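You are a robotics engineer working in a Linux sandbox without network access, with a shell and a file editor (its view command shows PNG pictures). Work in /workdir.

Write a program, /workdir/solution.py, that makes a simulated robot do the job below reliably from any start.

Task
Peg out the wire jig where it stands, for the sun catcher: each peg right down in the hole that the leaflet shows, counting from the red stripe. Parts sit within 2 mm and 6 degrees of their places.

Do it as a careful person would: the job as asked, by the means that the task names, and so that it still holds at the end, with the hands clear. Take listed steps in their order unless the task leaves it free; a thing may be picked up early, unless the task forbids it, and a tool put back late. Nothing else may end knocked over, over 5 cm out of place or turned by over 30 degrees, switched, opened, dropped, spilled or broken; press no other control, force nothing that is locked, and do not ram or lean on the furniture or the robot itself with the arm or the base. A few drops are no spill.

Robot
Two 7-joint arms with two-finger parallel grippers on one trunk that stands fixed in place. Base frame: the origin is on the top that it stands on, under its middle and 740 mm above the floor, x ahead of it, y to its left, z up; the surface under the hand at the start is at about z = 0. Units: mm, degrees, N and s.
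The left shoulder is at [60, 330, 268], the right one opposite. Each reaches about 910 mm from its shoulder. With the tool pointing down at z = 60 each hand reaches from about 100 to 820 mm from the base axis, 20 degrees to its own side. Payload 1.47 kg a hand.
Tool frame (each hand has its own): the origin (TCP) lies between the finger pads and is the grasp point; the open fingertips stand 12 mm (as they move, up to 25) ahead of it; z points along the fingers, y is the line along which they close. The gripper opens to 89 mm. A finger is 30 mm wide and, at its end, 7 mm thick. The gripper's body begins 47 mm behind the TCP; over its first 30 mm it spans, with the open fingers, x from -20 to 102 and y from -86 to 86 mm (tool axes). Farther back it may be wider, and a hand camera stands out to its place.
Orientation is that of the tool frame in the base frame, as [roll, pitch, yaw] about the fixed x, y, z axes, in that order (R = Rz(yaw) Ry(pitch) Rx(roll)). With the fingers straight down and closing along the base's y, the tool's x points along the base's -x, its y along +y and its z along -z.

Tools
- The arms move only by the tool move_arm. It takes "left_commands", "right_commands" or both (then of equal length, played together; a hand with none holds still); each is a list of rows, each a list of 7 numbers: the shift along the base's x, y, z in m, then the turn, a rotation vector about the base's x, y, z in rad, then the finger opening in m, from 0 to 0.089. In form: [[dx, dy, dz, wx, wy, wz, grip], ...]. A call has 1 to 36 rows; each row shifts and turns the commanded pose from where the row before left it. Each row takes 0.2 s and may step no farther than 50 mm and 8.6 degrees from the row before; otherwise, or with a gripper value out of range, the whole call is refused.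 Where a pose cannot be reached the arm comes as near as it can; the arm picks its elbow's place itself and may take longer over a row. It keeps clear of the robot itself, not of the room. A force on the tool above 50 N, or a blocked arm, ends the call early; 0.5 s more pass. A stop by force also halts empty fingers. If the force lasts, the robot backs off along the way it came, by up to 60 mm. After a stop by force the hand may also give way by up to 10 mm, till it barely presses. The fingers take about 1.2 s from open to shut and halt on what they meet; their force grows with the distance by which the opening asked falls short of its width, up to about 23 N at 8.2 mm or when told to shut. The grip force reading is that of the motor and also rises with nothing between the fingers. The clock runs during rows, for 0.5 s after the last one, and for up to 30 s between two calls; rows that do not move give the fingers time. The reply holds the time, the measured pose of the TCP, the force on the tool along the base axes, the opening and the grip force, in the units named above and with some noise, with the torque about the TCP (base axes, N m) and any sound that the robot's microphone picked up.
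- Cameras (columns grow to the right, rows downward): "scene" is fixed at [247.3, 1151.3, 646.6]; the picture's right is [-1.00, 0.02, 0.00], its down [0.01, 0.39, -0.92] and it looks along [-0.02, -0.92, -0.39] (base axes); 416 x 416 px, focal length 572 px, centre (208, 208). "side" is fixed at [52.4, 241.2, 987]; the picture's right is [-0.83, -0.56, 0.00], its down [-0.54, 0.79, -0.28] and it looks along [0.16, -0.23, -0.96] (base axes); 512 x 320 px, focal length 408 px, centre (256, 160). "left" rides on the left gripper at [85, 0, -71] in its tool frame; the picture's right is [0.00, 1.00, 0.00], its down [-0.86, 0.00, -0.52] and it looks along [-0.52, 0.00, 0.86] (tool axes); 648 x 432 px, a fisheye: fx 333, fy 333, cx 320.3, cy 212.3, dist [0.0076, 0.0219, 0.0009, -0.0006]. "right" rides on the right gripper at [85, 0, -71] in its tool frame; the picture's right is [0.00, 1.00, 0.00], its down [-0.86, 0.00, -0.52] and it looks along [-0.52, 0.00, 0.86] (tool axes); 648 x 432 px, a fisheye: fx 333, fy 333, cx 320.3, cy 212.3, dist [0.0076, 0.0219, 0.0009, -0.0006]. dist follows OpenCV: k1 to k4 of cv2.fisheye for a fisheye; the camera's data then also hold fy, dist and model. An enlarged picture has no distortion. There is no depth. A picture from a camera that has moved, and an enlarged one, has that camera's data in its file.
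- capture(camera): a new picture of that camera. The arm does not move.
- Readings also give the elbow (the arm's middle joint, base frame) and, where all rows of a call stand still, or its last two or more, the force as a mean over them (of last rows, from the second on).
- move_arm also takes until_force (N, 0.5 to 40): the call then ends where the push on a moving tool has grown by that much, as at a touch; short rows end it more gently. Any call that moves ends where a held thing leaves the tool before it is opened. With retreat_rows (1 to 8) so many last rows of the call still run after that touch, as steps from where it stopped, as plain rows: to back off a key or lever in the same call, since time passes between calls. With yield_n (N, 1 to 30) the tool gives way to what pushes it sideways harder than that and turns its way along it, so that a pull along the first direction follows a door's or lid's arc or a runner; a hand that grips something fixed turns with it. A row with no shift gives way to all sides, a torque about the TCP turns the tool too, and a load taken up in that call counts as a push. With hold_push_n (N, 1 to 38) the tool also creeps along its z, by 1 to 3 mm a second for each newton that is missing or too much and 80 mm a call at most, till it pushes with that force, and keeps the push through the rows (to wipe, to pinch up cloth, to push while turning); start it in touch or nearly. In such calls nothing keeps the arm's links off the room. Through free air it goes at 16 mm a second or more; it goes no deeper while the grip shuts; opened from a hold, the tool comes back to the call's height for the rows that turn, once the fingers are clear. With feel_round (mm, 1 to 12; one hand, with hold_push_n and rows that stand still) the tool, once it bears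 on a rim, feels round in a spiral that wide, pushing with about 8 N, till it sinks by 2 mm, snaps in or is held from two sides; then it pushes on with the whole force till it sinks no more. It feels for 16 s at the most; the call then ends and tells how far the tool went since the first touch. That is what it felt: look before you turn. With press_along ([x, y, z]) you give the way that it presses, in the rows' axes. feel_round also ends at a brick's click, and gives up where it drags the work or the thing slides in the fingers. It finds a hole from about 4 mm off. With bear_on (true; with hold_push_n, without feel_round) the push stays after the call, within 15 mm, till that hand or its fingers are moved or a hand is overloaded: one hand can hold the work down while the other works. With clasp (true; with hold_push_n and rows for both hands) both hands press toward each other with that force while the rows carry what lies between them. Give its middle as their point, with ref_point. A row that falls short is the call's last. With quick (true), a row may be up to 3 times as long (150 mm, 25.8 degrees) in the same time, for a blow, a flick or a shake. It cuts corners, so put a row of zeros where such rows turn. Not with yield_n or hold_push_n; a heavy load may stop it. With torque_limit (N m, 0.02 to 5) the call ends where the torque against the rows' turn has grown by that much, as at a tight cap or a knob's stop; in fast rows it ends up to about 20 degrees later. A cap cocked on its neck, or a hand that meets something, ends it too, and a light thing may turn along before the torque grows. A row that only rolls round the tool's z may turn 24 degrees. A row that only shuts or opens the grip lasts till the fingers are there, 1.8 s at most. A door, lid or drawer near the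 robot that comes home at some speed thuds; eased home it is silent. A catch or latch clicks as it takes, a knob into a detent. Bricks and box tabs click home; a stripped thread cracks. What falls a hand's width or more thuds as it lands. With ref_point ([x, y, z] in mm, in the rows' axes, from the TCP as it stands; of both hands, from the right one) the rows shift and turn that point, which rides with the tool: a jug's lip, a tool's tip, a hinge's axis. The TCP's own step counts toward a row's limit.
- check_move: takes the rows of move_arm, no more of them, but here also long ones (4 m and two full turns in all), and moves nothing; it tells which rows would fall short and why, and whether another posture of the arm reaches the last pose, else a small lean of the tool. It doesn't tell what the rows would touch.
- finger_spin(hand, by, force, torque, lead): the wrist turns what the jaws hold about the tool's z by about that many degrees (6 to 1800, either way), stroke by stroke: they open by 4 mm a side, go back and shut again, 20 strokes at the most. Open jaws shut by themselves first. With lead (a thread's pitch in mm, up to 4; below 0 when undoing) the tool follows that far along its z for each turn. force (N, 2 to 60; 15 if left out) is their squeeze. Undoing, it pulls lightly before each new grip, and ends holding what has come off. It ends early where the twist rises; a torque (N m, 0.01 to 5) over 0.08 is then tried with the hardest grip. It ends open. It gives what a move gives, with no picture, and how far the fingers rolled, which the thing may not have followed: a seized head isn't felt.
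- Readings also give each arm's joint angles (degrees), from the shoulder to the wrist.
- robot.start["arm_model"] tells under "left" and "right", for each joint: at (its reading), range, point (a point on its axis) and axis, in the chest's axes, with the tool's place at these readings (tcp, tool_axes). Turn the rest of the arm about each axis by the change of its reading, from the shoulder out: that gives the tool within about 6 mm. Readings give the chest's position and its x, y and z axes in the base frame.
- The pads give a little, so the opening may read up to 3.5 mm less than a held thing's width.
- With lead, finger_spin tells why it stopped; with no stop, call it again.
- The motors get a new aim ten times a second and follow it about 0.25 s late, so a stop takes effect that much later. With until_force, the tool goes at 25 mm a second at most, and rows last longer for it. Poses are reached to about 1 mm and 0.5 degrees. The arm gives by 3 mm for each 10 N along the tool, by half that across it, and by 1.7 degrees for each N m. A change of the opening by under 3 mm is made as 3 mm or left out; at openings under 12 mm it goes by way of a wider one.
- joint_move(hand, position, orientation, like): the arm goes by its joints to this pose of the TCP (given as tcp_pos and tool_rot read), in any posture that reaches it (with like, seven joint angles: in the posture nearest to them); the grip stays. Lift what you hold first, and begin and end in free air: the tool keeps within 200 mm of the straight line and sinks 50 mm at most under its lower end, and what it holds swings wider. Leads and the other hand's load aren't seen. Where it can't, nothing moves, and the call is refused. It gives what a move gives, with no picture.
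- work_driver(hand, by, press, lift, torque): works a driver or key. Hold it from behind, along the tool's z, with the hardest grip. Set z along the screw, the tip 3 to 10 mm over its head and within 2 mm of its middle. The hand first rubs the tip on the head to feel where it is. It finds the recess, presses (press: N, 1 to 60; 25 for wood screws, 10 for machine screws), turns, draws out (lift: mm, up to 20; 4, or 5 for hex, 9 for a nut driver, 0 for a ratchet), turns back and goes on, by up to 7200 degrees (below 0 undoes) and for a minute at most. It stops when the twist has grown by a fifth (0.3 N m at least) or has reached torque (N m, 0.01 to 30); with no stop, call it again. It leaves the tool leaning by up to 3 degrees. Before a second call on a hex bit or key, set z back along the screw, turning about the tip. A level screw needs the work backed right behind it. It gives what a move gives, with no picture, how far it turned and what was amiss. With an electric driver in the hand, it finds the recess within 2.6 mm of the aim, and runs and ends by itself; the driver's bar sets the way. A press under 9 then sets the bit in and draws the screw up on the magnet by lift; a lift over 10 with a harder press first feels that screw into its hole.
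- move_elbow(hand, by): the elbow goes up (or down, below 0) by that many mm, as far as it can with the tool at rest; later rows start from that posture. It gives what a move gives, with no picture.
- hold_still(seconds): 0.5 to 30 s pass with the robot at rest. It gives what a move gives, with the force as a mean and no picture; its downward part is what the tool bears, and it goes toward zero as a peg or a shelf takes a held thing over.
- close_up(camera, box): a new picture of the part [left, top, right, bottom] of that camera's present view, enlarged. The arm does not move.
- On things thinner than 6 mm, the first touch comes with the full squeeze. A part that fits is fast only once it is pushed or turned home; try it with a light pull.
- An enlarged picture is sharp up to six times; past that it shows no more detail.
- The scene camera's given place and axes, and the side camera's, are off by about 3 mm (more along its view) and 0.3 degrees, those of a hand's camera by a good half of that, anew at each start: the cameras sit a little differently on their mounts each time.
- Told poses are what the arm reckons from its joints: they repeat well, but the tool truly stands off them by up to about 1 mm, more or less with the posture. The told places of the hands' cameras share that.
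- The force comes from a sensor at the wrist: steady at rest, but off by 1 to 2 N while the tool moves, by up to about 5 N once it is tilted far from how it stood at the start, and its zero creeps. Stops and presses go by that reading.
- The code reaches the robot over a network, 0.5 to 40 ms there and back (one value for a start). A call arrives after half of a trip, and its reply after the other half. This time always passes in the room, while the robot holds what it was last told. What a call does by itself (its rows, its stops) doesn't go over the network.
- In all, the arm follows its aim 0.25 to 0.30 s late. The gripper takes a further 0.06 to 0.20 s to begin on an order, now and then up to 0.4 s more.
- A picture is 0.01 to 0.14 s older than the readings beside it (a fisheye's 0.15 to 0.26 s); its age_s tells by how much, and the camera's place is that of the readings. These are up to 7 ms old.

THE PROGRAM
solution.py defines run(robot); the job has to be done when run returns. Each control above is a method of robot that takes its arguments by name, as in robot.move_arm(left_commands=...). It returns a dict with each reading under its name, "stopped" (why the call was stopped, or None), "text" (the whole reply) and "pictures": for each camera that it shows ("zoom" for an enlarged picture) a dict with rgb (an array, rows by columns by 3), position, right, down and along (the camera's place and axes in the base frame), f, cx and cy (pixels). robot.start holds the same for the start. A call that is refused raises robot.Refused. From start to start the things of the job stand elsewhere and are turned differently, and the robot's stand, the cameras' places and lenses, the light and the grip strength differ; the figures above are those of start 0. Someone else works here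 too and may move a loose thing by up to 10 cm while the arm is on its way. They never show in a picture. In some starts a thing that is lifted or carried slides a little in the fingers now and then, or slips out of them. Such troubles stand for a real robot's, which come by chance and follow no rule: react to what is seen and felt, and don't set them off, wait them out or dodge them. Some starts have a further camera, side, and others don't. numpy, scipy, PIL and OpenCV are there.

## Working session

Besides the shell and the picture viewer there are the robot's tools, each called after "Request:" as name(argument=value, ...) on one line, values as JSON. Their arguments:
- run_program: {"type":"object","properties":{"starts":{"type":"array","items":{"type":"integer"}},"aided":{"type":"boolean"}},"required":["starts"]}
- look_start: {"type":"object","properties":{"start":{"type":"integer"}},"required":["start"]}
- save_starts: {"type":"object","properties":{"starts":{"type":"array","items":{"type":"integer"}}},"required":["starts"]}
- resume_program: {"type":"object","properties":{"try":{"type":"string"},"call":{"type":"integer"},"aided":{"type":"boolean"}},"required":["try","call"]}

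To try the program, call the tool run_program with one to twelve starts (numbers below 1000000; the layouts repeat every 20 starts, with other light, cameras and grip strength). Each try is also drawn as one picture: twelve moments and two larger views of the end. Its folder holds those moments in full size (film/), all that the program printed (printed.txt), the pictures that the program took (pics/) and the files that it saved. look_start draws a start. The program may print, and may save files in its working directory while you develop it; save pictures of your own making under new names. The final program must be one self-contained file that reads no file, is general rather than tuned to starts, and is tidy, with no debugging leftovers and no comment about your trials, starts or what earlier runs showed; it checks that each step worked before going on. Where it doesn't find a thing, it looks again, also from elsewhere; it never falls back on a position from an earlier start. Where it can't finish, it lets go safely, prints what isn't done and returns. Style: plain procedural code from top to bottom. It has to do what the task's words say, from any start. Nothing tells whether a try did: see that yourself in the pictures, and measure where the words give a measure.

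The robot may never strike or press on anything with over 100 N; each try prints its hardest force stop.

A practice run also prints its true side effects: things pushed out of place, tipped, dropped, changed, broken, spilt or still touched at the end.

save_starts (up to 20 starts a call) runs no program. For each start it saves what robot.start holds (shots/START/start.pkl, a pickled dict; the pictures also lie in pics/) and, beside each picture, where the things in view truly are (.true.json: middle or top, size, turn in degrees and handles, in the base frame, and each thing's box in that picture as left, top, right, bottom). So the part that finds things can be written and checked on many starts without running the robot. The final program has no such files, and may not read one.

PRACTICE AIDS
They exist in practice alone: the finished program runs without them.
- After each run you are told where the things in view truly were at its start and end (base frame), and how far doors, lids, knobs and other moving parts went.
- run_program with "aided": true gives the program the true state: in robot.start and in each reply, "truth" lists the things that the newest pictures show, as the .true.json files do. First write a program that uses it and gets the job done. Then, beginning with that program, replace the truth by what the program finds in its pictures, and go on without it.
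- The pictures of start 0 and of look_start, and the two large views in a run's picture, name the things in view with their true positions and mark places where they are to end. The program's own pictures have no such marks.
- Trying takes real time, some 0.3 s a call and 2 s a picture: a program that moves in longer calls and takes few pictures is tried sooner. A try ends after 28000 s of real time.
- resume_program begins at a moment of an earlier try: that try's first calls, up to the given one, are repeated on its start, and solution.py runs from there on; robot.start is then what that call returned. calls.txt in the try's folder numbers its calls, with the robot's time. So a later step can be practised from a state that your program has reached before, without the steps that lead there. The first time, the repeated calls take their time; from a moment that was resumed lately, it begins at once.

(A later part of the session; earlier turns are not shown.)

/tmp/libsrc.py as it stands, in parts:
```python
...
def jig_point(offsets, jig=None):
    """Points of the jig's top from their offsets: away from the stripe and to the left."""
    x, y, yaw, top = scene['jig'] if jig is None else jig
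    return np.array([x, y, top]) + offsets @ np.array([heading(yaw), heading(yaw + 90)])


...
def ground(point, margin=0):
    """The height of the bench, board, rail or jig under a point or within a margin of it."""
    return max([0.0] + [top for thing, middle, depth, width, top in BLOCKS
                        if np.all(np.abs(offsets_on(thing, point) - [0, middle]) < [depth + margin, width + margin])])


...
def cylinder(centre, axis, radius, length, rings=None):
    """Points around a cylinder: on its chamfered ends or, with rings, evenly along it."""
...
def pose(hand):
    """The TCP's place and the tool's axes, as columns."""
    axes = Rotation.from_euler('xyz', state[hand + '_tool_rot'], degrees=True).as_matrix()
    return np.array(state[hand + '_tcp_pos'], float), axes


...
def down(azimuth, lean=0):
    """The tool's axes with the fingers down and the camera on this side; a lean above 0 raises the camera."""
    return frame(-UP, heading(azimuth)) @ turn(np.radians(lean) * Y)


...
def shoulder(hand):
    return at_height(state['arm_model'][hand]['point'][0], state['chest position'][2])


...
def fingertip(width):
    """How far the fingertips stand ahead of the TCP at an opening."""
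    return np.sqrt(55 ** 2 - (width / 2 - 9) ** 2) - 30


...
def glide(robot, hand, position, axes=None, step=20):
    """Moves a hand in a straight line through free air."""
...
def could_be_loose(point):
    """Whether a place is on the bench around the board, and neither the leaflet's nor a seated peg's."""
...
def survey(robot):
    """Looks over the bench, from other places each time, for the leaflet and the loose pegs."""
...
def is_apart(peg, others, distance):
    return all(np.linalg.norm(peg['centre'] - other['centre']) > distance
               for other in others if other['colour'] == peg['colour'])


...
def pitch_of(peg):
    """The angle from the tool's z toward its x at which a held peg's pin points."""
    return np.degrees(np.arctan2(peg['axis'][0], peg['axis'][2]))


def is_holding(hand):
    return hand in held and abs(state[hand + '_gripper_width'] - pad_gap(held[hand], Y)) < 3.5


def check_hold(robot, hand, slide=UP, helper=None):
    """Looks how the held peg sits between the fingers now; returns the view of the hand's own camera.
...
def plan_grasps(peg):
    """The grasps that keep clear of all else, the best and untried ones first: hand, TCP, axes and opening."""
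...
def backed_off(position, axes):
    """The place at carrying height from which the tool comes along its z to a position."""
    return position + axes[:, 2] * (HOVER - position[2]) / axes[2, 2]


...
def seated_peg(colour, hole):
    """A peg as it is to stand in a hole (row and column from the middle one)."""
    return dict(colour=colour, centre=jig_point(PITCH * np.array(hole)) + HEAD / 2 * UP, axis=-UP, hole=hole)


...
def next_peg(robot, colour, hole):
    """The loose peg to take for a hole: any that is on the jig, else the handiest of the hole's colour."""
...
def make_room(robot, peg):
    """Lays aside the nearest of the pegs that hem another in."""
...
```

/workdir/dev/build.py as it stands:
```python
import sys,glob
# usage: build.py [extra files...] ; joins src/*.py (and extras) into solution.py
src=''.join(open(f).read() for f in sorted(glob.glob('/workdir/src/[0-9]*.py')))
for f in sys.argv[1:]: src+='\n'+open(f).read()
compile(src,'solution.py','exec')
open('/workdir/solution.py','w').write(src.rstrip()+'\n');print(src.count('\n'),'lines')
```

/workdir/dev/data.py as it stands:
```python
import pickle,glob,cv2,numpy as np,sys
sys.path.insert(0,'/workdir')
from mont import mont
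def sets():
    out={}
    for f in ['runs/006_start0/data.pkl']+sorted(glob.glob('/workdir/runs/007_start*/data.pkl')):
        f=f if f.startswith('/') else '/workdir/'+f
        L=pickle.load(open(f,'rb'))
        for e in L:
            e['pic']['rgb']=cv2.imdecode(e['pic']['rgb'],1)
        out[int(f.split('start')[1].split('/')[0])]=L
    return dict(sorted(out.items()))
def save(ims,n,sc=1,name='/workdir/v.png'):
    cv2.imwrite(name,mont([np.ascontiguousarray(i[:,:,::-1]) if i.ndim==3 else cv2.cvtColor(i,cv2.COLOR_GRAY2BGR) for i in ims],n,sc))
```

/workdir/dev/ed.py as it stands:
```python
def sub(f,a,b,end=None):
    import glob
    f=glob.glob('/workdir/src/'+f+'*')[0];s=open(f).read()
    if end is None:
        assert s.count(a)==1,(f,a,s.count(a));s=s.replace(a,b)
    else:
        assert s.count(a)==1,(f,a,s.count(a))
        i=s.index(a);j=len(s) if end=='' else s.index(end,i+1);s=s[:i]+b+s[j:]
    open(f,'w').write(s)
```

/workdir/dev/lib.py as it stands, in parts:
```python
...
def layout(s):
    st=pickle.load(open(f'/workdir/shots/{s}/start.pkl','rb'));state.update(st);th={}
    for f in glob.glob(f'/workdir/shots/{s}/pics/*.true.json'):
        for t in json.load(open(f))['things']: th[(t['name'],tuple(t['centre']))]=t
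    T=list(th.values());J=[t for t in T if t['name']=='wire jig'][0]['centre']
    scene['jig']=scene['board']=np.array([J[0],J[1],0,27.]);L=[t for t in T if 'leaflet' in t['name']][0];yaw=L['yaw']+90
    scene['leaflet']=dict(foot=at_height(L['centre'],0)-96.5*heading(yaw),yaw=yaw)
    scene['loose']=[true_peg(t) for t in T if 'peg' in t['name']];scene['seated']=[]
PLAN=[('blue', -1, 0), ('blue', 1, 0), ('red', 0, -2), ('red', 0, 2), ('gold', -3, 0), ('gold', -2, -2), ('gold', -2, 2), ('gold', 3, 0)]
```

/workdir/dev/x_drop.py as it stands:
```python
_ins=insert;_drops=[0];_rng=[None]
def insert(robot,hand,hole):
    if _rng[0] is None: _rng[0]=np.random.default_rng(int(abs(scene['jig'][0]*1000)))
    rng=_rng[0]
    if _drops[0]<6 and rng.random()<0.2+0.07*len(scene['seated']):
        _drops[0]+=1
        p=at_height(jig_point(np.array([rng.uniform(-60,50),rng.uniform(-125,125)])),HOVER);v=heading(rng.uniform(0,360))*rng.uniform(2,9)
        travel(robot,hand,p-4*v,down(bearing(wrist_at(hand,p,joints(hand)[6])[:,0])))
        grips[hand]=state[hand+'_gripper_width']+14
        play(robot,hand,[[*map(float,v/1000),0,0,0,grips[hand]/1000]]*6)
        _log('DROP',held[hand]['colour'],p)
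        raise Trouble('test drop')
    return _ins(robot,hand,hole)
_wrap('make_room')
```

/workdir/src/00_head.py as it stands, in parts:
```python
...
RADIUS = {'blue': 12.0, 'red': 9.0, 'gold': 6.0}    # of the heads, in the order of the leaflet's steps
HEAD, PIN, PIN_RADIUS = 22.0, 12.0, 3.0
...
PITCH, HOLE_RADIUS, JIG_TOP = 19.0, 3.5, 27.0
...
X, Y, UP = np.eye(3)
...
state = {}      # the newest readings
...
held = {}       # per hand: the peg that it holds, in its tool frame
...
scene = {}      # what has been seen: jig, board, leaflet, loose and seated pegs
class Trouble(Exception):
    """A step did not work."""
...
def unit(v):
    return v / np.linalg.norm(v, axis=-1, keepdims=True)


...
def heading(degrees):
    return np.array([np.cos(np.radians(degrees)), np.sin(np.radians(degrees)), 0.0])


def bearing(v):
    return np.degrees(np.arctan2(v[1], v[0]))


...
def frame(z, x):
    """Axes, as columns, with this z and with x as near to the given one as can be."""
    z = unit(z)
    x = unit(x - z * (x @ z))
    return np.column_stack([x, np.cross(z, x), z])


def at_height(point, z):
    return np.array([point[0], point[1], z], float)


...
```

```bash
cd /workdir && cat > /tmp/e1.py <<'EOF'
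import sys; sys.path.insert(0,'/workdir/dev')
from ed import sub
sub('70','''    """Whether a place is on the bench around the board, and neither the leaflet's nor a seated peg's."""''',
'''    """Whether a place is on the bench around the board, and not the leaflet's, the jig's or a seated peg's."""''')
sub('70','''            and all(np.linalg.norm(point - peg['centre']) > 11 for peg in scene['seated']))''',
'''            and point[2] > ground(point, -6) - 3 and is_apart(dict(centre=point), scene['seated'], 11))''')
sub('70','''def is_apart(peg, others, distance):
    return all(np.linalg.norm(peg['centre'] - other['centre']) > distance
               for other in others if other['colour'] == peg['colour'])
''','''def is_apart(peg, others, distance):
    """Whether a peg keeps a distance from all others of its colour."""
    return all(np.linalg.norm(peg['centre'] - other['centre']) > distance
               for other in others if other['colour'] == peg['colour'])
''')
sub('70','''            and point[2] > ground(point, -6) - 3 and is_apart(dict(centre=point), scene['seated'], 11))''',
'''            and point[2] > ground(point, -6) - 3
            and all(np.linalg.norm(point - peg['centre']) > 11 for peg in scene['seated']))''')
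sub('70','''    any_shift, tilt = [[*(axes @ way), 0, 0, 0] for way in (Y, 3 * X, 3 * UP)], [[0, 0, 0, *(0.2 * across)]]
    options = []
    for cost, shifts in ((0, any_shift if helper else [any_shift[0], [*(3 * axes @ slide), 0, 0, 0]]), (0.2, any_shift)):
''','''    any_shift, one_shift = ([[*(axes @ way), 0, 0, 0] for way in ways] for ways in ((Y, 3 * X, 3 * UP), (Y, 3 * slide)))
    tilt, options = [[0, 0, 0, *(0.2 * across)]], []
    for cost, shifts in ((0, any_shift if helper else one_shift), (0.2, any_shift)):
''')
EOF
python /tmp/e1.py && awk 'length>120{print FILENAME": "FNR}' src/*.py; python dev/build.py dev/x_log.py dev/x_drop.py
```

```text
1527 lines
```

Request:
run_program(starts=[45,21], aided=true)

```text
start 45: the program ran to its end; ended at 942 s after 776 calls; force stops 0; side effects: none; picture: runs/018_start45/film.png
truly, at the start (base frame, mm): large blue peg middle [250.0, 202.0, 28.0], turned -109.0 degrees; large blue peg middle [158.0, -160.0, 30.0], turned -90.0 degrees; medium red peg middle [145.0, 181.0, 28.0], turned 62.0 degrees; medium red peg middle [236.0, -125.0, 28.0], turned 168.0 degrees; small gold peg middle [83.0, 140.0, 28.0], turned -7.0 degrees; small gold peg middle [207.0, 159.0, 28.0], turned 84.0 degrees; small gold peg middle [118.0, -179.0, 30.0], turned 8.0 degrees; small gold peg middle [178.0, -124.0, 28.0], turned 87.0 degrees; jig leaflet middle [410.0, -29.0, 133.0], turned -89.0 degrees; green thread cone middle [555.0, 420.0, 38.0], turned 90.0 degrees; orange thread cone middle [540.0, 363.0, 38.0], turned 90.0 degrees; beeswax cake middle [435.0, 510.0, 7.0], turned 90.0 degrees; ribbon reel middle [530.0, 505.0, 11.0], turned 90.0 degrees; blue thread cone middle [557.0,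 305.0, 38.0], turned 90.0 degrees; wire jig middle [180.0, -15.0, 19.0], turned -90.0 degrees; green project board middle [180.0, -15.0, 13.0], turned -90.0 degrees
truly, at the end (base frame, mm): large blue peg middle [199.0, -15.0, 32.0], turned -109.0 degrees; large blue peg middle [161.0, -15.0, 32.0], turned -90.0 degrees; medium red peg middle [180.0, -53.0, 32.0], turned 146.0 degrees; medium red peg middle [180.0, 23.0, 32.0], turned 74.0 degrees; small gold peg middle [142.0, -53.0, 32.0], turned -52.0 degrees; small gold peg middle [142.0, 23.0, 32.0], turned 129.0 degrees; small gold peg middle [237.0, -15.0, 32.0], turned -66.0 degrees; small gold peg middle [123.0, -15.0, 32.0], turned 177.0 degrees; brass wire reel middle [545.0, -395.0, 15.0], turned 90.0 degrees; silver wire reel middle [530.0, -480.0, 15.0], turned 90.0 degrees; beeswax cake middle [435.0, 510.0, 7.0], turned 90.0 degrees; ribbon reel middle [530.0, 505.0, 11.0], turned 90.0 degrees; green thread cone middle [555.0, 420.0, 38.0], turned 90.0 degrees; orange thread cone middle [540.0, 363.0, 38.0], turned 90.0 degrees; steel bench block middle [430.0, -560.0, 10.0], turned 98.0 degrees; copper wire reel middle [540.0, -565.0, 15.0], turned 90.0 degrees
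Taking stock: test drop.
Taking stock: test drop.
Taking stock: test drop.
Taking stock: test drop.
Taking stock: test drop.
Taking stock: test drop.
Done: every peg stands in its hole.

start 21: the program ran to its end; ended at 1390 s after 1198 calls; force stops 0; side effects: none; picture: runs/018_start21/film.png
truly, at the start (base frame, mm): large blue peg middle [296.0, 135.0, 28.0], turned -105.0 degrees; large blue peg middle [179.0, -175.0, 28.0], turned 37.0 degrees; medium red peg middle [194.0, 118.0, 28.0], turned -25.0 degrees; medium red peg middle [340.0, -182.0, 17.0], turned 74.0 degrees; small gold peg middle [151.0, 135.0, 28.0], turned 41.0 degrees; small gold peg middle [252.0, 80.0, 30.0], turned -90.0 degrees; small gold peg middle [116.0, -152.0, 17.0], turned -176.0 degrees; small gold peg middle [267.0, -168.0, 28.0], turned -177.0 degrees; jig leaflet middle [468.0, -13.0, 133.0], turned -89.0 degrees; wire jig middle [230.0, -65.0, 19.0], turned -90.0 degrees; orange thread cone middle [590.0, 313.0, 38.0], turned 90.0 degrees; blue thread cone middle [607.0, 255.0, 38.0], turned 90.0 degrees; green project board middle [230.0, -65.0, 13.0], turned -90.0 degrees; green thread cone middle [605.0, 370.0, 38.0], turned 90.0 degrees; beeswax cake middle [485.0, 460.0, 7.0], turned 90.0 degrees; ribbon reel middle [580.0, 455.0, 11.0], turned 90.0 degrees
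truly, at the end (base frame, mm): large blue peg middle [249.0, -65.0, 32.0], turned -165.0 degrees; large blue peg middle [211.0, -65.0, 32.0], turned -85.0 degrees; medium red peg middle [230.0, -27.0, 32.0], turned -91.0 degrees; medium red peg middle [230.0, -103.0, 32.0], turned 121.0 degrees; small gold peg middle [287.0, -65.0, 32.0], turned -9.0 degrees; small gold peg middle [235.0, 199.0, 6.0], turned 177.0 degrees; small gold peg middle [192.0, -27.0, 32.0], turned -157.0 degrees; small gold peg middle [252.0, -354.0, 6.0], turned 47.0 degrees; brass wire reel middle [595.0, -445.0, 15.0], turned 90.0 degrees; beeswax cake middle [485.0, 460.0, 7.0], turned 90.0 degrees; ribbon reel middle [580.0, 455.0, 11.0], turned 90.0 degrees; silver wire reel middle [580.0, -530.0, 15.0], turned 90.0 degrees; green thread cone middle [605.0, 370.0, 38.0], turned 90.0 degrees; steel bench block middle [480.0, -610.0, 10.0], turned 98.0 degrees; orange thread cone middle [590.0, 313.0, 38.0], turned 90.0 degrees; copper wire reel middle [590.0, -615.0, 15.0], turned 90.0 degrees
Taking stock: test drop.
Taking stock: test drop.
Taking stock: too little of the gold peg stands out of the left fingers.
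Taking stock: test drop.
Taking stock: test drop.
Taking stock: there is no room to take the gold peg at [248.  42.  17.].
Taking stock: there is no room to take the gold peg at [248.  42.  17.].
Taking stock: there is no room to take the gold peg at [248.  42.  17.].
Taking stock: there is no room to take the gold peg at [248.  42.  17.].
Taking stock: there is no room to take the gold peg at [248.  42.  17.].
Taking stock: there is no room to take the gold peg at [248.  42.  17.].
Taking stock: there is no room to take the gold peg at [248.  42.  17.].
Taking stock: there is no room to take the gold peg at [248.  42.  17.].
Taking stock: test drop.
Not done: the gold peg for row 1 from the stripe, hole 4 from the left.
Not done: the gold peg for row 2 from the stripe, hole 6 from the left.
```

```bash
cd /workdir && grep -n "DROP\|no room\|too little\|survey\|make_room" runs/018_start21/log.txt | cut -c1-330 | head -60
```

```text
2:  30.5   -> survey ({'foot': array([368.5, -18.7,   0. ]), 'yaw': np.float64(1.5)}, ['b[ 180. -175.   28.]', 'b[294. 136.  30.]', 'r[ 343. -182.   17.]', 'r[191. 119.  31.]', 'g[ 117. -152.   18.]', 'g[250.  81.  35.]', 'g[ 269. -168.   30.]', 'g[148. 136.  30.]'])
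55: 286.9    DROP gold [220.3  50.5 110. ]
61: 316.3   -> survey ({'foot': array([368.6, -22.3,   0. ]), 'yaw': np.float64(1.5)}, ['g[ 264. -169.   38.]', 'g[251.  79.  38.]', 'g[219.  79.  49.]', 'g[150. 134.  32.]'])
67: 343.5    DROP gold [ 183.6 -139.9  110. ]
73: 372.2   -> survey ({'foot': array([370.3, -22.3,   0. ]), 'yaw': np.float64(1.5)}, ['g[ 203. -182.   17.]', 'g[251.  79.  39.]', 'g[218.  79.  49.]', 'g[150. 135.  32.]'])
81: 418.6      !! hand_over too little of the gold peg stands out of the left fingers
82: 418.6    !! fill_hole too little of the gold peg stands out of the left fingers
89: 482.4   -> survey ({'foot': array([368.5, -22.4,   0. ]), 'yaw': np.float64(1.5)}, ['g[ 256. -359.    7.]', 'g[149. 134.  32.]', 'g[252.  81.  36.]', 'g[219.  80.  48.]'])
95: 508.5    DROP gold [178.8  48.  110. ]
101: 537.1   -> survey ({'foot': array([368.4, -22.4,   0. ]), 'yaw': np.float64(1.5)}, ['g[218.  78.  50.]', 'g[ 256. -360.    7.]', 'g[149. 135.  31.]', 'g[168.  50.  30.]'])
107: 562.7    DROP gold [258.6  17.2 110. ]
113: 592.9   -> survey ({'foot': array([368.4, -22.3,   0. ]), 'yaw': np.float64(1.5)}, ['g[247.  42.  16.]', 'g[219.  79.  50.]', 'g[149. 134.  32.]', 'g[ 256. -359.    8.]'])
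116: 601.1    make_room  gold c[248.   42.2  17.3] a[86 51  0] f0.98
117: 601.1      !! make_room there is no room to take the gold peg at [248.  42.  17.]
118: 601.1    !! fill_hole there is no room to take the gold peg at [248.  42.  17.]
123: 629.8   -> survey ({'foot': array([368.3, -22.5,   0. ]), 'yaw': np.float64(1.5)}, ['g[ 256. -359.    8.]', 'g[219.  80.  48.]', 'g[150. 135.  32.]', 'g[247.  43.  16.]'])
126: 638.0    make_room  gold c[248.   42.4  17.1] a[86 51  0] f0.98
127: 638.0      !! make_room there is no room to take the gold peg at [248.  42.  17.]
128: 638.0    !! fill_hole there is no room to take the gold peg at [248.  42.  17.]
133: 666.2   -> survey ({'foot': array([368.5, -22.3,   0. ]), 'yaw': np.float64(1.5)}, ['g[218.  78.  49.]', 'g[ 256. -360.    7.]', 'g[247.  42.  16.]', 'g[150. 135.  31.]'])
136: 674.5    make_room  gold c[248.1  42.4  17. ] a[86 51  0] f1.00
137: 674.5      !! make_room there is no room to take the gold peg at [248.  42.  17.]
138: 674.5    !! fill_hole there is no room to take the gold peg at [248.  42.  17.]
143: 702.9   -> survey ({'foot': array([369.4, -18.2,   0. ]), 'yaw': np.float64(0.0)}, ['g[248.  43.  16.]', 'g[ 256. -359.    8.]', 'g[149. 133.  32.]', 'g[219.  79.  49.]'])
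146: 713.0    make_room  gold c[248.   42.4  17. ] a[86 51  0] f0.98
147: 713.0      !! make_room there is no room to take the gold peg at [248.  42.  17.]
148: 713.0    !! fill_hole there is no room to take the gold peg at [248.  42.  17.]
153: 741.7   -> survey ({'foot': array([368.2, -22.4,   0. ]), 'yaw': np.float64(1.5)}, ['g[247.  43.  16.]', 'g[ 256. -359.    8.]', 'g[219.  80.  49.]', 'g[149. 134.  32.]'])
156: 749.8    make_room  gold c[248.1  42.5  17.3] a[86 51  0] f0.98
157: 749.8      !! make_room there is no room to take the gold peg at [248.  42.  17.]
158: 749.8    !! fill_hole there is no room to take the gold peg at [248.  42.  17.]
163: 779.8   -> survey ({'foot': array([370.2, -22.5,   0. ]), 'yaw': np.float64(1.5)}, ['g[ 257. -359.    7.]', 'g[247.  43.  16.]', 'g[218.  79.  48.]', 'g[150. 135.  32.]'])
166: 788.2    make_room  gold c[248.   42.3  17.4] a[86 51  0] f1.00
167: 788.2      !! make_room there is no room to take the gold peg at [248.  42.  17.]
168: 788.2    !! fill_hole there is no room to take the gold peg at [248.  42.  17.]
173: 818.0   -> survey ({'foot': array([368.2, -22.7,   0. ]), 'yaw': np.float64(1.5)}, ['g[ 256. -359.    7.]', 'g[247.  43.  16.]', 'g[219.  79.  49.]', 'g[150. 135.  32.]'])
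176: 828.2    make_room  gold c[248.1  42.3  17.1] a[86 51  0] f0.98
177: 828.2      !! make_room there is no room to take the gold peg at [248.  42.  17.]
178: 828.2    !! fill_hole there is no room to take the gold peg at [248.  42.  17.]
183: 857.4   -> survey ({'foot': array([368.3, -22.3,   0. ]), 'yaw': np.float64(1.5)}, ['g[218.  78.  50.]', 'g[247.  42.  17.]', 'g[149. 135.  31.]', 'g[ 256. -359.    7.]'])
186: 866.2    make_room  gold c[248.2  42.3  17.4] a[86 51  0] f1.00
187: 866.2      !! make_room there is no room to take the gold peg at [248.  42.  17.]
188: 866.2    !! fill_hole there is no room to take the gold peg at [248.  42.  17.]
193: 896.3   -> survey ({'foot': array([368.6, -22.7,   0. ]), 'yaw': np.float64(1.5)}, ['g[ 257. -359.    8.]', 'g[247.  43.  17.]', 'g[219.  79.  50.]', 'g[149. 134.  32.]'])
216:1014.0    DROP gold [196.3 -12.2 110. ]
222:1044.3   -> survey ({'foot': array([370.7, -21.4,   0. ]), 'yaw': np.float64(1.5)}, ['g[219. -38.  34.]', 'g[ 257. -359.    7.]', 'g[235. 207.   5.]'])
225:1052.5    make_room  gold c[219.1 -38.   32.6] a[-69  73   0] f0.86
233:1113.0    make_room  gold c[219.8 -37.8  31.8] a[-69  72   0] f0.84
```

View /workdir/runs/018_start21/film.png

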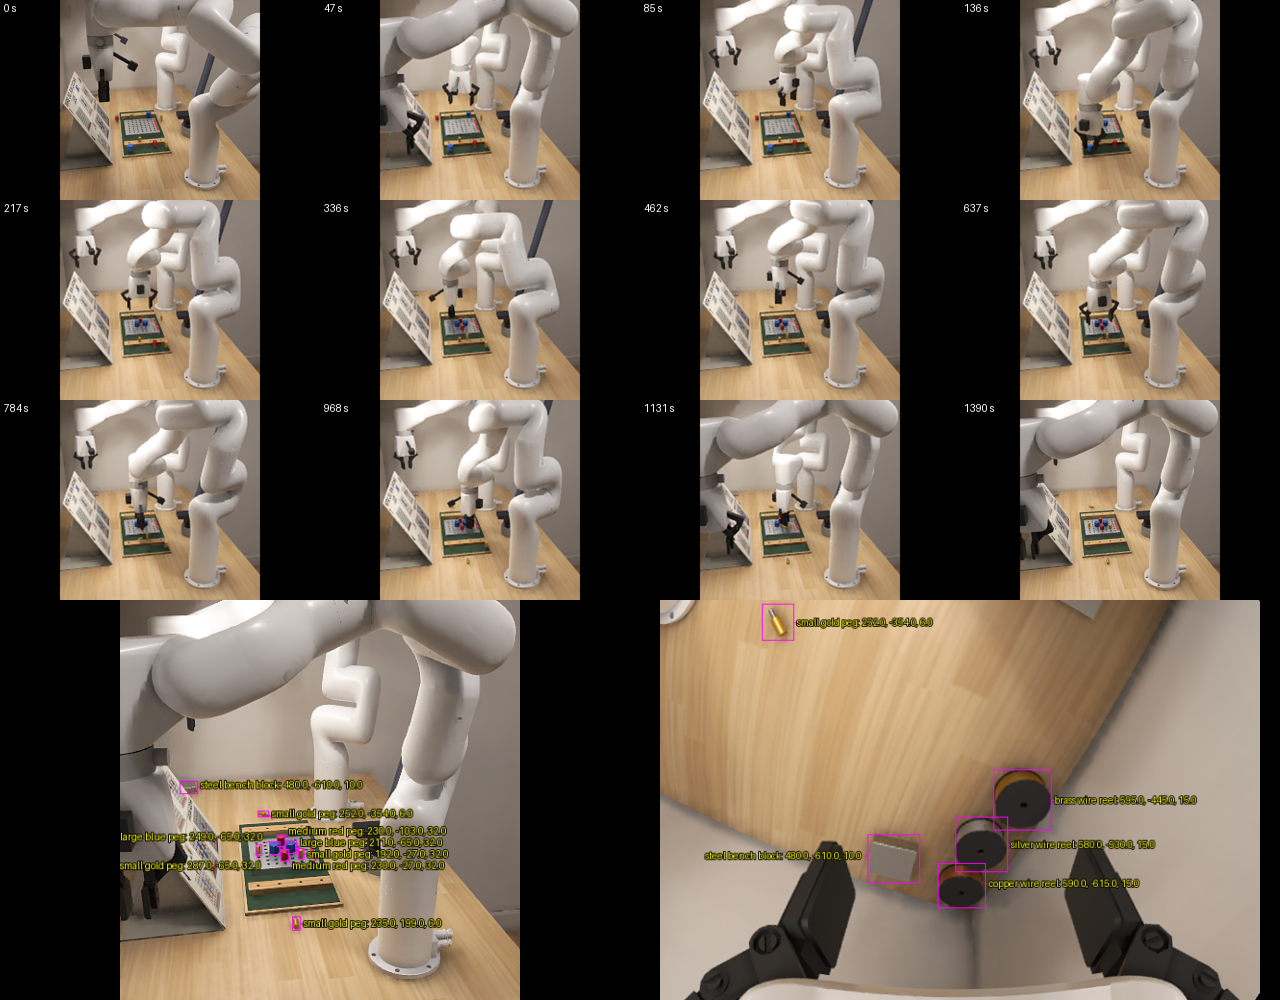

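```bash
cd /workdir && sed -n 193,275p runs/018_start21/log.txt | cut -c1-220; cat /tmp/t3.py; cat dev/lib.py | head -40
```

```text
 896.3   -> survey ({'foot': array([368.6, -22.7,   0. ]), 'yaw': np.float64(1.5)}, ['g[ 257. -359.    8.]', 'g[247.  43.  17.]', 'g[219.  79.  50.]', 'g[149. 134.  32.]'])
 896.3  fill_hole  gold (-2, 2)
 904.5     -> inspect gold c[248.1  42.5  17.4] a[86 52  0] f0.98 true d[-0.3  0.5 -0.4] tilt 90
 915.2         short by -0.5 F [-0.1, 0.5, -0.1] False
 920.2       -> check_hold #188 left c[16.  -0.  21.9] pitch 105.0 fit 0.87 w 12.0 free -19.7 true d[-0.2 -0.7  0.1] tilt 90
 920.2     -> pick ('left', 'az31/z[-22 -13 -97]')
 920.2    put_down  left
 929.1         short by 11.3 F [-0.1, 0.5, 0.4] True
 941.5     -> inspect gold c[220.2  78.9  48.4] a[   0    0 -100] f0.99 true d[-0.2  1.1 -0.4] tilt 0
 951.3         short by 0.6 F [0.4, 0.6, 0.2] False
 956.3       -> check_hold #192 left c[-0.6  0.  20.5] pitch -0.0 fit 0.82 w 12.0 free 0.0 true d[-0.2 -0.8  0.6] tilt 1
 956.3     -> pick ('left', 'az-15/z[   0    0 -100]')
 956.3    insert  left (-2, 2)
 958.8       -> follow_jig (True, array([230.1, -65.7,   0.2,  27.1]))
 959.9       -> check_hold #194 left c[-0.6  0.  20.1] pitch 0.0 fit 0.91 w 12.0 free 0.0 true d[-0.7 -0.4  0.7] tilt 0
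 959.9       -> follow_jig (False, array([230.1, -65.7,   0.2,  27.1]))
 963.2         short by -0.8 F [0.2, 0.8, 0.0] False
 968.2         short by 3.3 F [0.0, 0.7, 1.1] True
 973.0  fill_hole  gold (3, 0)
 981.2     -> inspect gold c[150.7 134.2  34.2] a[   0    0 -100] f0.99 true d[ 0.3  0.8 -0.2] tilt 0
1005.0         short by 0.1 F [-0.1, -0.7, -0.3] False
1010.0       -> check_hold #199 right c[-0.2 -0.  20.1] pitch -0.1 fit 0.95 w 12.0 free 0.0 true d[-0.9 -0.2  0. ] tilt 1
1010.0     -> pick ('right', 'az-165/z[   0    0 -100]')
1014.0    DROP gold [196.3 -12.2 110. ]
1014.0    !! fill_hole test drop
1014.0  free_hands 
1022.9     -> follow_jig (True, array([229.9, -65.3,   0.1,  26.7]))
1022.9     -> follow_jig (True, array([229.8, -65.1,   0.1,  26.9]))
1022.9   -> review 5
1044.3   -> survey ({'foot': array([370.7, -21.4,   0. ]), 'yaw': np.float64(1.5)}, ['g[219. -38.  34.]', 'g[ 257. -359.    7.]', 'g[235. 207.   5.]'])
1044.3  fill_hole  gold (3, 0)
1052.5     -> inspect gold c[219.1 -38.   32.6] a[-69  73   0] f0.86 true d[0.  0.6 0.4] tilt 90
1052.5    make_room  gold c[219.1 -38.   32.6] a[-69  73   0] f0.86
1059.7       -> inspect red c[229.8 -26.8  38. ] a[   0    0 -100] f0.91 true d[ 0.2 -0.2  0. ] tilt 0
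1068.9           short by 0.5 F [0.1, -0.8, 0.0] False
1073.7         -> check_hold #213 right c[ 0.8  0.  28.7] pitch -0.0 fit 0.95 w 18.0 free 0.0 true d[ 0.3  0.2 -0.4] tilt 0
1073.7       -> pick ('right', 'az-90/z[   0    0 -100]')
1073.7      put_down  right
1092.6           short by 31.5 F [0.1, -0.7, 0.5] True
1113.0     -> inspect gold c[219.8 -37.8  31.8] a[-69  72   0] f0.84 true d[-0.6  0.4  1.2] tilt 90
1113.0    make_room  gold c[219.8 -37.8  31.8] a[-69  72   0] f0.84
1120.1       -> inspect blue c[210.8 -65.3  37.7] a[   0    0 -100] f0.95 true d[0.2 0.3 0.3] tilt 0
1129.5           short by -0.5 F [0.0, -0.7, 0.3] False
1134.5         -> check_hold #219 right c[-0.   0.  26.8] pitch 0.1 fit 0.95 w 23.6 free 0.0 true d[ 0.   0.8 -0.4] tilt 1
1134.5       -> pick ('right', 'az150/z[   0   -1 -100]')
1134.5      put_down  right
1144.0           short by 29.9 F [0.2, -0.5, 0.5] True
1160.0     -> inspect gold c[219.5 -37.8  32.2] a[-70  72   0] f0.84 true d[-0.4  0.5  0.8] tilt 90
1170.3         short by 0.1 F [0.2, -0.2, 0.2] False
1175.3       -> check_hold #223 right c[-0.6  0.  21.9] pitch 89.8 fit 0.89 w 11.6 free -3.5 true d[ 0.4  0.6 -1. ] tilt 90
1175.3     -> pick ('right', 'az134/z[   0    0 -100]')
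1175.3    put_down  right
1186.0         short by 7.3 F [0.3, -0.6, 0.5] True
1198.8     -> inspect gold c[159.5 217.    6.1] a[94 33  0] f0.90 true d[ 0.8 -0.  -0.1] tilt 90
1208.8         short by 0.3 F [0.3, -0.6, 0.1] False
1214.2       -> check_hold #227 right c[-17.8   0.   21.2] pitch 89.9 fit 0.90 w 12.0 free 13.8 true d[0.4 0.3 0.1] tilt 90
1214.2     -> pick ('right', 'az19/z[   0    0 -100]')
1214.2    hand_over  right
1228.8       -> check_hold #229 right c[-16.9  -0.   21.3] pitch 89.9 fit 0.69 w 12.0 free 12.8 true d[-1.1  0.3 -0.1] tilt 90
1233.1         short by 0.4 F [0.5, 0.7, 0.0] False
1248.1    insert  left (3, 0)
1256.8       -> follow_jig (True, array([229.9, -65.9,   0.2,  26.7]))
1257.9       -> check_hold #231 left c[-0.7  0.  25. ] pitch 0.1 fit 0.93 w 12.0 free 0.0 true d[ 1.1  1.3 -0.5] tilt 0
1257.9       -> follow_jig (False, array([229.9, -65.9,   0.2,  26.7]))
1261.2         short by -0.4 F [0.7, 0.5, 0.9] False
1266.3         short by 2.4 F [0.9, 0.9, 1.2] True
1271.2  fill_hole  blue (-1, 0)
1289.7     -> inspect blue c[ 360.2 -415.9   23.5] a[   0    0 -100] f0.87 true d[-0.2 -0.1 -0.5] tilt 0
1299.0         short by 0.1 F [0.3, -0.5, 0.2] False
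1304.2       -> check_hold #236 right c[ 0.8  0.  20. ] pitch -0.0 fit 0.98 w 24.0 free 0.0 true d[-0.4  0.2  0.8] tilt 0
1304.2     -> pick ('right', 'az15/z[   0    0 -100]')
1304.2    insert  right (-1, 0)
1310.5       -> follow_jig (True, array([229.7, -65. ,   0. ,  26.8]))
1311.6       -> check_hold #238 right c[ 0.8  0.  19.8] pitch -0.0 fit 0.98 w 24.0 free 0.0 true d[-0.2  0.3  0.9] tilt 0
1311.6       -> follow_jig (True, array([229.6, -65.2,   0. ,  26.9]))
1314.9         short by -0.5 F [0.3, -0.8, -0.2] False
1318.4         short by 14.1 F [0.1, -0.8, 0.3] True
1320.5      play right {'hold_push_n': 9} [210.3 -64.5  58.4] [1.3, -2.8, 7.7] w 24.0 | None
1326.3  fill_hole  red (0, 2)
1339.1     -> inspect red c[ 435.8 -379.8   22.9] a[   0    0 -100] f1.00 true d[ 0.2 -0.2  0.1] tilt 0
1348.6         short by 0.5 F [0.3, -0.7, 0.3] False
1353.8       -> check_hold #243 right c[ 0.4 -0.  19.5] pitch 0.1 fit 1.00 w 18.0 free 0.0 true d[-0.9 -0.   0.8] tilt 1
1353.8     -> pick ('right', 'az-165/z[   0   -1 -100]')
import sys,time; sys.path.insert(0,'/workdir/dev')
from lib import *
# how many randomly dropped pegs can be taken?
rng=np.random.default_rng(0)
for s in (7,5,11):
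    layout(s);scene.update(hand='right',tried=[],loose=[])
    scene['seated']=[seated_peg(c,(r,k)) for c,r,k in PLAN[:7]]
    for name,col in itertools.product(('along rail','along jig','along board','on jig'),RADIUS):
        ok=0;n=0;t0=time.time();r=RADIUS[col]
        while n<8:
            sgn=rng.choice([-1,1]);ax=heading(rng.choice([0,180])+rng.normal(0,3));x=rng.uniform(-60,60)
            if name=='along rail': c=at_height(jig_point(np.array([x,sgn*(130-r-.3)])),11+r)
            if name=='along jig': c=at_height(jig_point(np.array([x,sgn*(77+r+.3)])),11+r)
            if name=='along board': c=at_height(jig_point(np.array([sgn*(100+r+.3),2*x])),r);ax=turn(np.pi/2*UP)@ax
            if name=='on jig':
                c=at_height(jig_point(rng.uniform(-68,68,2)),27+r);ax=heading(rng.uniform(0,360))
                pts=[(c+t*ax,r if t<=11 else 3) for t in np.arange(-11,24,2)]
                if any(np.linalg.norm((p-q['centre'])[:2])<rr+RADIUS[q['colour']] for p,rr in pts for q in scene['seated']): continue
            peg=dict(colour=col,centre=c,axis=ax);n+=1
            ok+=any(plan_grasps(peg))
        print(s,name,col,ok,'of',n,'%.1fs'%((time.time()-t0)/n))
import glob,sys
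sys.path.insert(0,'/workdir/dev')
def source(upto='99'):
    return ''.join(open(f).read() for f in sorted(glob.glob('/workdir/src/[0-9]*.py')) if f.split('/')[-1][:2]<=upto)
open('/tmp/libsrc.py','w').write(source())
exec(compile(source(),'/tmp/libsrc.py','exec'),globals())
np.set_printoptions(precision=2,suppress=True,linewidth=200)
from data import sets,save
def views(L,tag,hand=None):
    out=[]
    for e in L:
        if e['tag']==tag and hand in(None,e['hand']): out.append(dict(e['pic'],hand=e['hand'],entry=e))
    return out
def truth_of(L,name): 
    return [t for e in L for t in e['truth'] if name in t['name']][0]
import pickle
def true_peg(t):
    col=[c for c in RADIUS if c in t['name']][0]
    a=np.radians(t['tilt']);ax=-np.cos(a)*UP+np.sin(a)*heading(t['yaw']-90)
    if t['tilt']<10: ax=-UP
    return dict(colour=col,centre=np.array(t['centre'],float)-6*ax,axis=ax)
def hull_mask(v,peg,grow=0):
    F=frame(peg['axis'],np.array([.3,.8,.1]));r=RADIUS[peg['colour']]+grow
    P=np.array([peg['centre']+F@(r*heading(a)+s*(11+grow)*UP) for a in range(0,360,15) for s in(-1,1)])
    m=np.zeros(v['rgb'].shape[:2],np.uint8);cv2.fillConvexPoly(m,cv2.convexHull(np.rint(project(v,P)).astype(np.int32)),1);return m>0
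def all_pegs(L):
    out={}
    for e in L:
        for t in e['truth']:
            if 'peg' in t['name']: out[(t['name'],round(t['centre'][0]/8),round(t['centre'][1]/8))]=true_peg(t)
    return list(out.values())
import json
def layout(s):
    st=pickle.load(open(f'/workdir/shots/{s}/start.pkl','rb'));state.update(st);th={}
    for f in glob.glob(f'/workdir/shots/{s}/pics/*.true.json'):
        for t in json.load(open(f))['things']: th[(t['name'],tuple(t['centre']))]=t
    T=list(th.values());J=[t for t in T if t['name']=='wire jig'][0]['centre']
    scene['jig']=scene['board']=np.array([J[0],J[1],0,27.]);L=[t for t in T if 'leaflet' in t['name']][0];yaw=L['yaw']+90
    scene['leaflet']=dict(foot=at_height(L['centre'],0)-96.5*heading(yaw),yaw=yaw)
    scene['loose']=[true_peg(t) for t in T if 'peg' in t['name']];scene['seated']=[]
```

```bash
cd /workdir && cat > /tmp/t12.py <<'EOF'
import sys,time; sys.path.insert(0,'/workdir/dev')
from lib import *
rng=np.random.default_rng(0)
layout(7);scene.update(hand='right',tried=[],loose=[])
scene['seated']=[seated_peg(c,(r,k)) for c,r,k in PLAN[:4]]
for col in RADIUS:
    ok=0;n=0;t0=time.time();r=RADIUS[col];bad=[]
    while n<40:
        sgn=rng.choice([-1,1]);a=rng.uniform(0,360);ax=heading(a);x=rng.uniform(-70,70);y=rng.uniform(77,130)
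        ext=[y+ax[1]*t+s*abs(ax[0])*rr for t,rr in((-11,r),(11,r),(23,3)) for s in(-1,1)]
        if min(ext)<77.2 or max(ext)>129.8: continue
        ax[1]*=sgn
        c=at_height(jig_point(np.array([x,sgn*y])),11+r)
        peg=dict(colour=col,centre=c,axis=ax);n+=1
        g=any(plan_grasps(peg));ok+=g
        if not g: bad.append((round(y),round((a+90)%180-90),int(np.sign(np.sin(np.radians(a))))))
    print(col,ok,'of',n,'%.1fs'%((time.time()-t0)/n),sorted(bad))
EOF
timeout 550 python /tmp/t12.py
```

```text
blue 25 of 40 0.1s [(96, -40, -1), (99, 40, 1), (100, 27, 1), (102, -57, -1), (103, -49, -1), (105, 49, 1), (106, 63, 1), (107, -38, 1), (107, 20, -1), (107, 32, 1), (108, -61, -1), (108, 41, -1), (108, 64, -1), (109, 49, -1), (113, 28, -1)]
red 18 of 40 0.1s [(92, -37, 1), (93, -43, 1), (96, -45, 1), (96, 40, 1), (97, -26, 1), (100, 51, 1), (101, -29, 1), (101, 55, 1), (102, -38, 1), (104, -50, -1), (104, -47, -1), (105, -50, 1), (105, 44, 1), (107, 40, -1), (107, 49, -1), (108, -41, 1), (109, -37, -1), (109, 33, -1), (112, -41, 1), (115, 30, 1), (115, 41, -1), (116, 34, -1)]
gold 23 of 40 0.1s [(92, -40, 1), (96, -26, 1), (96, -23, -1), (98, 45, 1), (99, -46, 1), (100, -34, 1), (100, 22, -1), (101, 18, -1), (105, -38, -1), (105, 49, 1), (107, -43, 1), (107, 46, -1), (110, 25, -1), (111, 23, -1), (113, -35, 1), (114, -42, -1), (118, 23, -1)]
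```

```bash
cd /workdir && cp -r src /tmp/src_018 && cat > /tmp/e2.py <<'EOF'
import sys; sys.path.insert(0,'/workdir/dev')
from ed import sub
sub('70','def pad_gap(peg, across):','''def touches(peg, across):
    """The two points, from the middle of its head, at which pads that close along this line touch a peg."""
    rims = np.concatenate([cylinder(0, peg['axis'], RADIUS[peg['colour']], HEAD),
                           cylinder(peg['axis'] * (HEAD + PIN) / 2, peg['axis'], PIN_RADIUS, PIN)])
    return np.array([rims[depth > depth.max() - 0.2].mean(axis=0) for depth in (rims @ -across, rims @ across)])


def pad_gap(peg, across):
    """How far apart a peg holds pads that close along this line."""
    return np.ptp(touches(peg, across) @ across)


def in_tool(hand, peg):
    """A peg between a hand's pads, in the tool frame. The pads centre it, and square it up if it nearly is."""
    position, axes = pose(hand)
    axis = peg['axis'] @ axes
    peg = dict(peg, axis=unit(axis * (X + UP)) if abs(axis[1]) < 0.25 else axis)
    return dict(peg, centre=(peg['centre'] - position) @ axes * (X + UP) - touches(peg, Y).mean(axis=0) * Y)


def by_its_sides(peg):
    """Whether a held peg lies flat against the pads, rather than by its ends or corners."""
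    return peg['axis'][1] == 0


''','def pitch_of(peg):')
sub('70','''    return hand in held and abs(state[hand + '_gripper_width'] - pad_gap(held[hand], Y)) < 3.5
''','''    width = state[hand + '_gripper_width']
    return hand in held and 2 * RADIUS[held[hand]['colour']] - 3.5 < width < pad_gap(held[hand], Y) + 3.5
''')
sub('80','''    if -160 < pitch_of(peg) < 65:''','''    if -160 < pitch_of(peg) < 65 or not by_its_sides(peg):''')
sub('80','''        if abs(axis[2]) < 0.2:                                  # by its ends''','''        if abs(axis[2]) < 0.2:                                  # by its ends or corners, where it lies by a wall
            places += [(70 + abs(side % 180 - 90) + abs(along), side, along) for side in range(0, 360, 15)
                       for along in (0, 5, -5, 9, -9, 13, -13) if 30 < side % 180 < 150]
        depths = ((0, min(RADIUS[peg['colour']] - 2, 7)), (3, 3))
    options = []
    for (cost, side, along), lean in itertools.product(places, (0, -15)):
        axes = down(bearing(axis) + side, lean)
        points = touches(peg, axes[:, 1]) @ axes
        offset = [along, 0, fingertip(np.ptp(points[:, 1]))] - points.mean(axis=0) * (X + Y)
        if cost < 70 or abs(along) + np.ptp(points[:, 0]) / 2 < 13.5:
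            options += [(cost + extra - lean, peg['centre'] - axes @ (offset - depth * UP), axes)
                        for extra, depth in depths]
    return options


''','def plan_grasps(peg):')
sub('80','''    glide(robot, hand, backed_off(pose(hand)[0], axes))
    check_hold(robot, hand)
''','''    glide(robot, hand, backed_off(pose(hand)[0], axes))
    if by_its_sides(held[hand]):
        check_hold(robot, hand)
    elif not is_holding(hand):
        raise Trouble(f'the {peg["colour"]} peg has slipped out of the fingers')
''')
sub('80','''    for x, y in itertools.product(range(160, 460, 25), range(-350, 351, 35)):
        spot = np.array([x, scene['board'][1] + y, 0])
''','''    for offsets in itertools.product(range(-150, 151, 25), range(-350, 351, 35)):
        spot = at_height(jig_point(np.array(offsets), scene['board']), 0)
''')
sub('80','''        if ground(spot, 50) == 0 and could_be_loose(spot) and min(others, default=99) > 65 and room > 90:
''','''        if spot[0] > 150 and ground(spot, 50) == 0 and could_be_loose(spot) and min([room - 25, *others]) > 65:
''')
sub('80','''    return peg['axis'][2] > 0.5 and -20''','''    return by_its_sides(peg) and -20''')
sub('90','def next_peg(robot, colour, hole):','''def next_peg(robot, colour, hole):
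    """The loose peg to take for a hole: any that is on the jig, else the handiest of the hole's colour.

    One that has been chosen over and over in vain gives way to the others.
    """
    if not any(peg['colour'] == colour for peg in scene['loose']):
        survey(robot)
    options = []
    for peg in scene['loose']:
        in_vain = sum(np.linalg.norm(peg['centre'] - place) < 12 for place in scene['chosen'])
        if ground(peg['centre'], 3) == JIG_TOP:
            options.append(((in_vain // 4, 0, np.linalg.norm(peg['centre'] - seated_peg(colour, hole)['centre'])), peg))
        elif peg['colour'] == colour:
            stretch = np.linalg.norm((peg['centre'] - shoulder(scene['hand']))[:2])
            options.append(((in_vain // 2, 1, abs(stretch - 430)), peg))
    if not options:
        raise Trouble(f'no loose {colour} peg is in sight')
    peg = min(options, key=lambda option: option[0])[1]
    scene['chosen'].append(peg['centre'])
    return peg


''','def make_room(robot, peg):')
sub('90','''        if 0 < distance < 55 and''','''        if 0 < distance < 65 and''')
sub('90','''scene.update(loose=[], seated=[], tried=[], surveys=0''','''scene.update(loose=[], seated=[], chosen=[], tried=[], surveys=0''')
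EOF
python /tmp/e2.py && awk 'length>120{print FILENAME": "FNR}' src/*.py; timeout 550 python /tmp/t12.py; timeout 300 python /tmp/t3.py
```

```text
blue 38 of 40 0.4s [(96, -40, -1), (106, 63, 1)]
red 39 of 40 0.4s [(112, -41, 1)]
gold 39 of 40 0.3s [(113, -35, 1)]
7 along rail blue 8 of 8 0.4s
7 along rail red 8 of 8 0.4s
7 along rail gold 8 of 8 0.3s
7 along jig blue 8 of 8 0.4s
7 along jig red 8 of 8 0.4s
7 along jig gold 6 of 8 0.3s
7 along board blue 8 of 8 0.3s
7 along board red 5 of 8 0.3s
7 along board gold 3 of 8 0.2s
7 on jig blue 8 of 8 0.5s
7 on jig red 7 of 8 0.4s
7 on jig gold 6 of 8 0.4s
5 along rail blue 8 of 8 0.4s
5 along rail red 8 of 8 0.3s
5 along rail gold 7 of 8 0.3s
5 along jig blue 8 of 8 0.4s
5 along jig red 8 of 8 0.4s
5 along jig gold 6 of 8 0.3s
5 along board blue 2 of 8 0.3s
5 along board red 1 of 8 0.3s
5 along board gold 1 of 8 0.2s
5 on jig blue 7 of 8 0.4s
5 on jig red 8 of 8 0.5s
5 on jig gold 8 of 8 0.4s
11 along rail blue 8 of 8 0.3s
11 along rail red 8 of 8 0.3s
11 along rail gold 8 of 8 0.3s
11 along jig blue 8 of 8 0.4s
11 along jig red 8 of 8 0.4s
11 along jig gold 8 of 8 0.3s
11 along board blue 8 of 8 0.3s
11 along board red 8 of 8 0.3s
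11 along board gold 7 of 8 0.2s
11 on jig blue 7 of 8 0.4s
11 on jig red 7 of 8 0.4s
11 on jig gold 6 of 8 0.4s
```

```bash
cd /workdir && sed -e 's/rng.uniform(-125,125)/rng.choice([-1,1])*rng.uniform(98,110)/' -e 's/rng.uniform(2,9)/rng.uniform(0.5,3)/' -e 's/0.2+0.07\*len(scene\[.seated.\])/0.45/' -e 's/_drops\[0\]<6/_drops[0]<5/' dev/x_drop.py > dev/x_drop2.py && cat dev/x_drop2.py && python dev/build.py dev/x_log.py dev/x_drop2.py
```

```text
_ins=insert;_drops=[0];_rng=[None]
def insert(robot,hand,hole):
    if _rng[0] is None: _rng[0]=np.random.default_rng(int(abs(scene['jig'][0]*1000)))
    rng=_rng[0]
    if _drops[0]<5 and rng.random()<0.45:
        _drops[0]+=1
        p=at_height(jig_point(np.array([rng.uniform(-60,50),rng.choice([-1,1])*rng.uniform(98,110)])),HOVER);v=heading(rng.uniform(0,360))*rng.uniform(0.5,3)
        travel(robot,hand,p-4*v,down(bearing(wrist_at(hand,p,joints(hand)[6])[:,0])))
        grips[hand]=state[hand+'_gripper_width']+14
        play(robot,hand,[[*map(float,v/1000),0,0,0,grips[hand]/1000]]*6)
        _log('DROP',held[hand]['colour'],p)
        raise Trouble('test drop')
    return _ins(robot,hand,hole)
_wrap('make_room')
1556 lines
```

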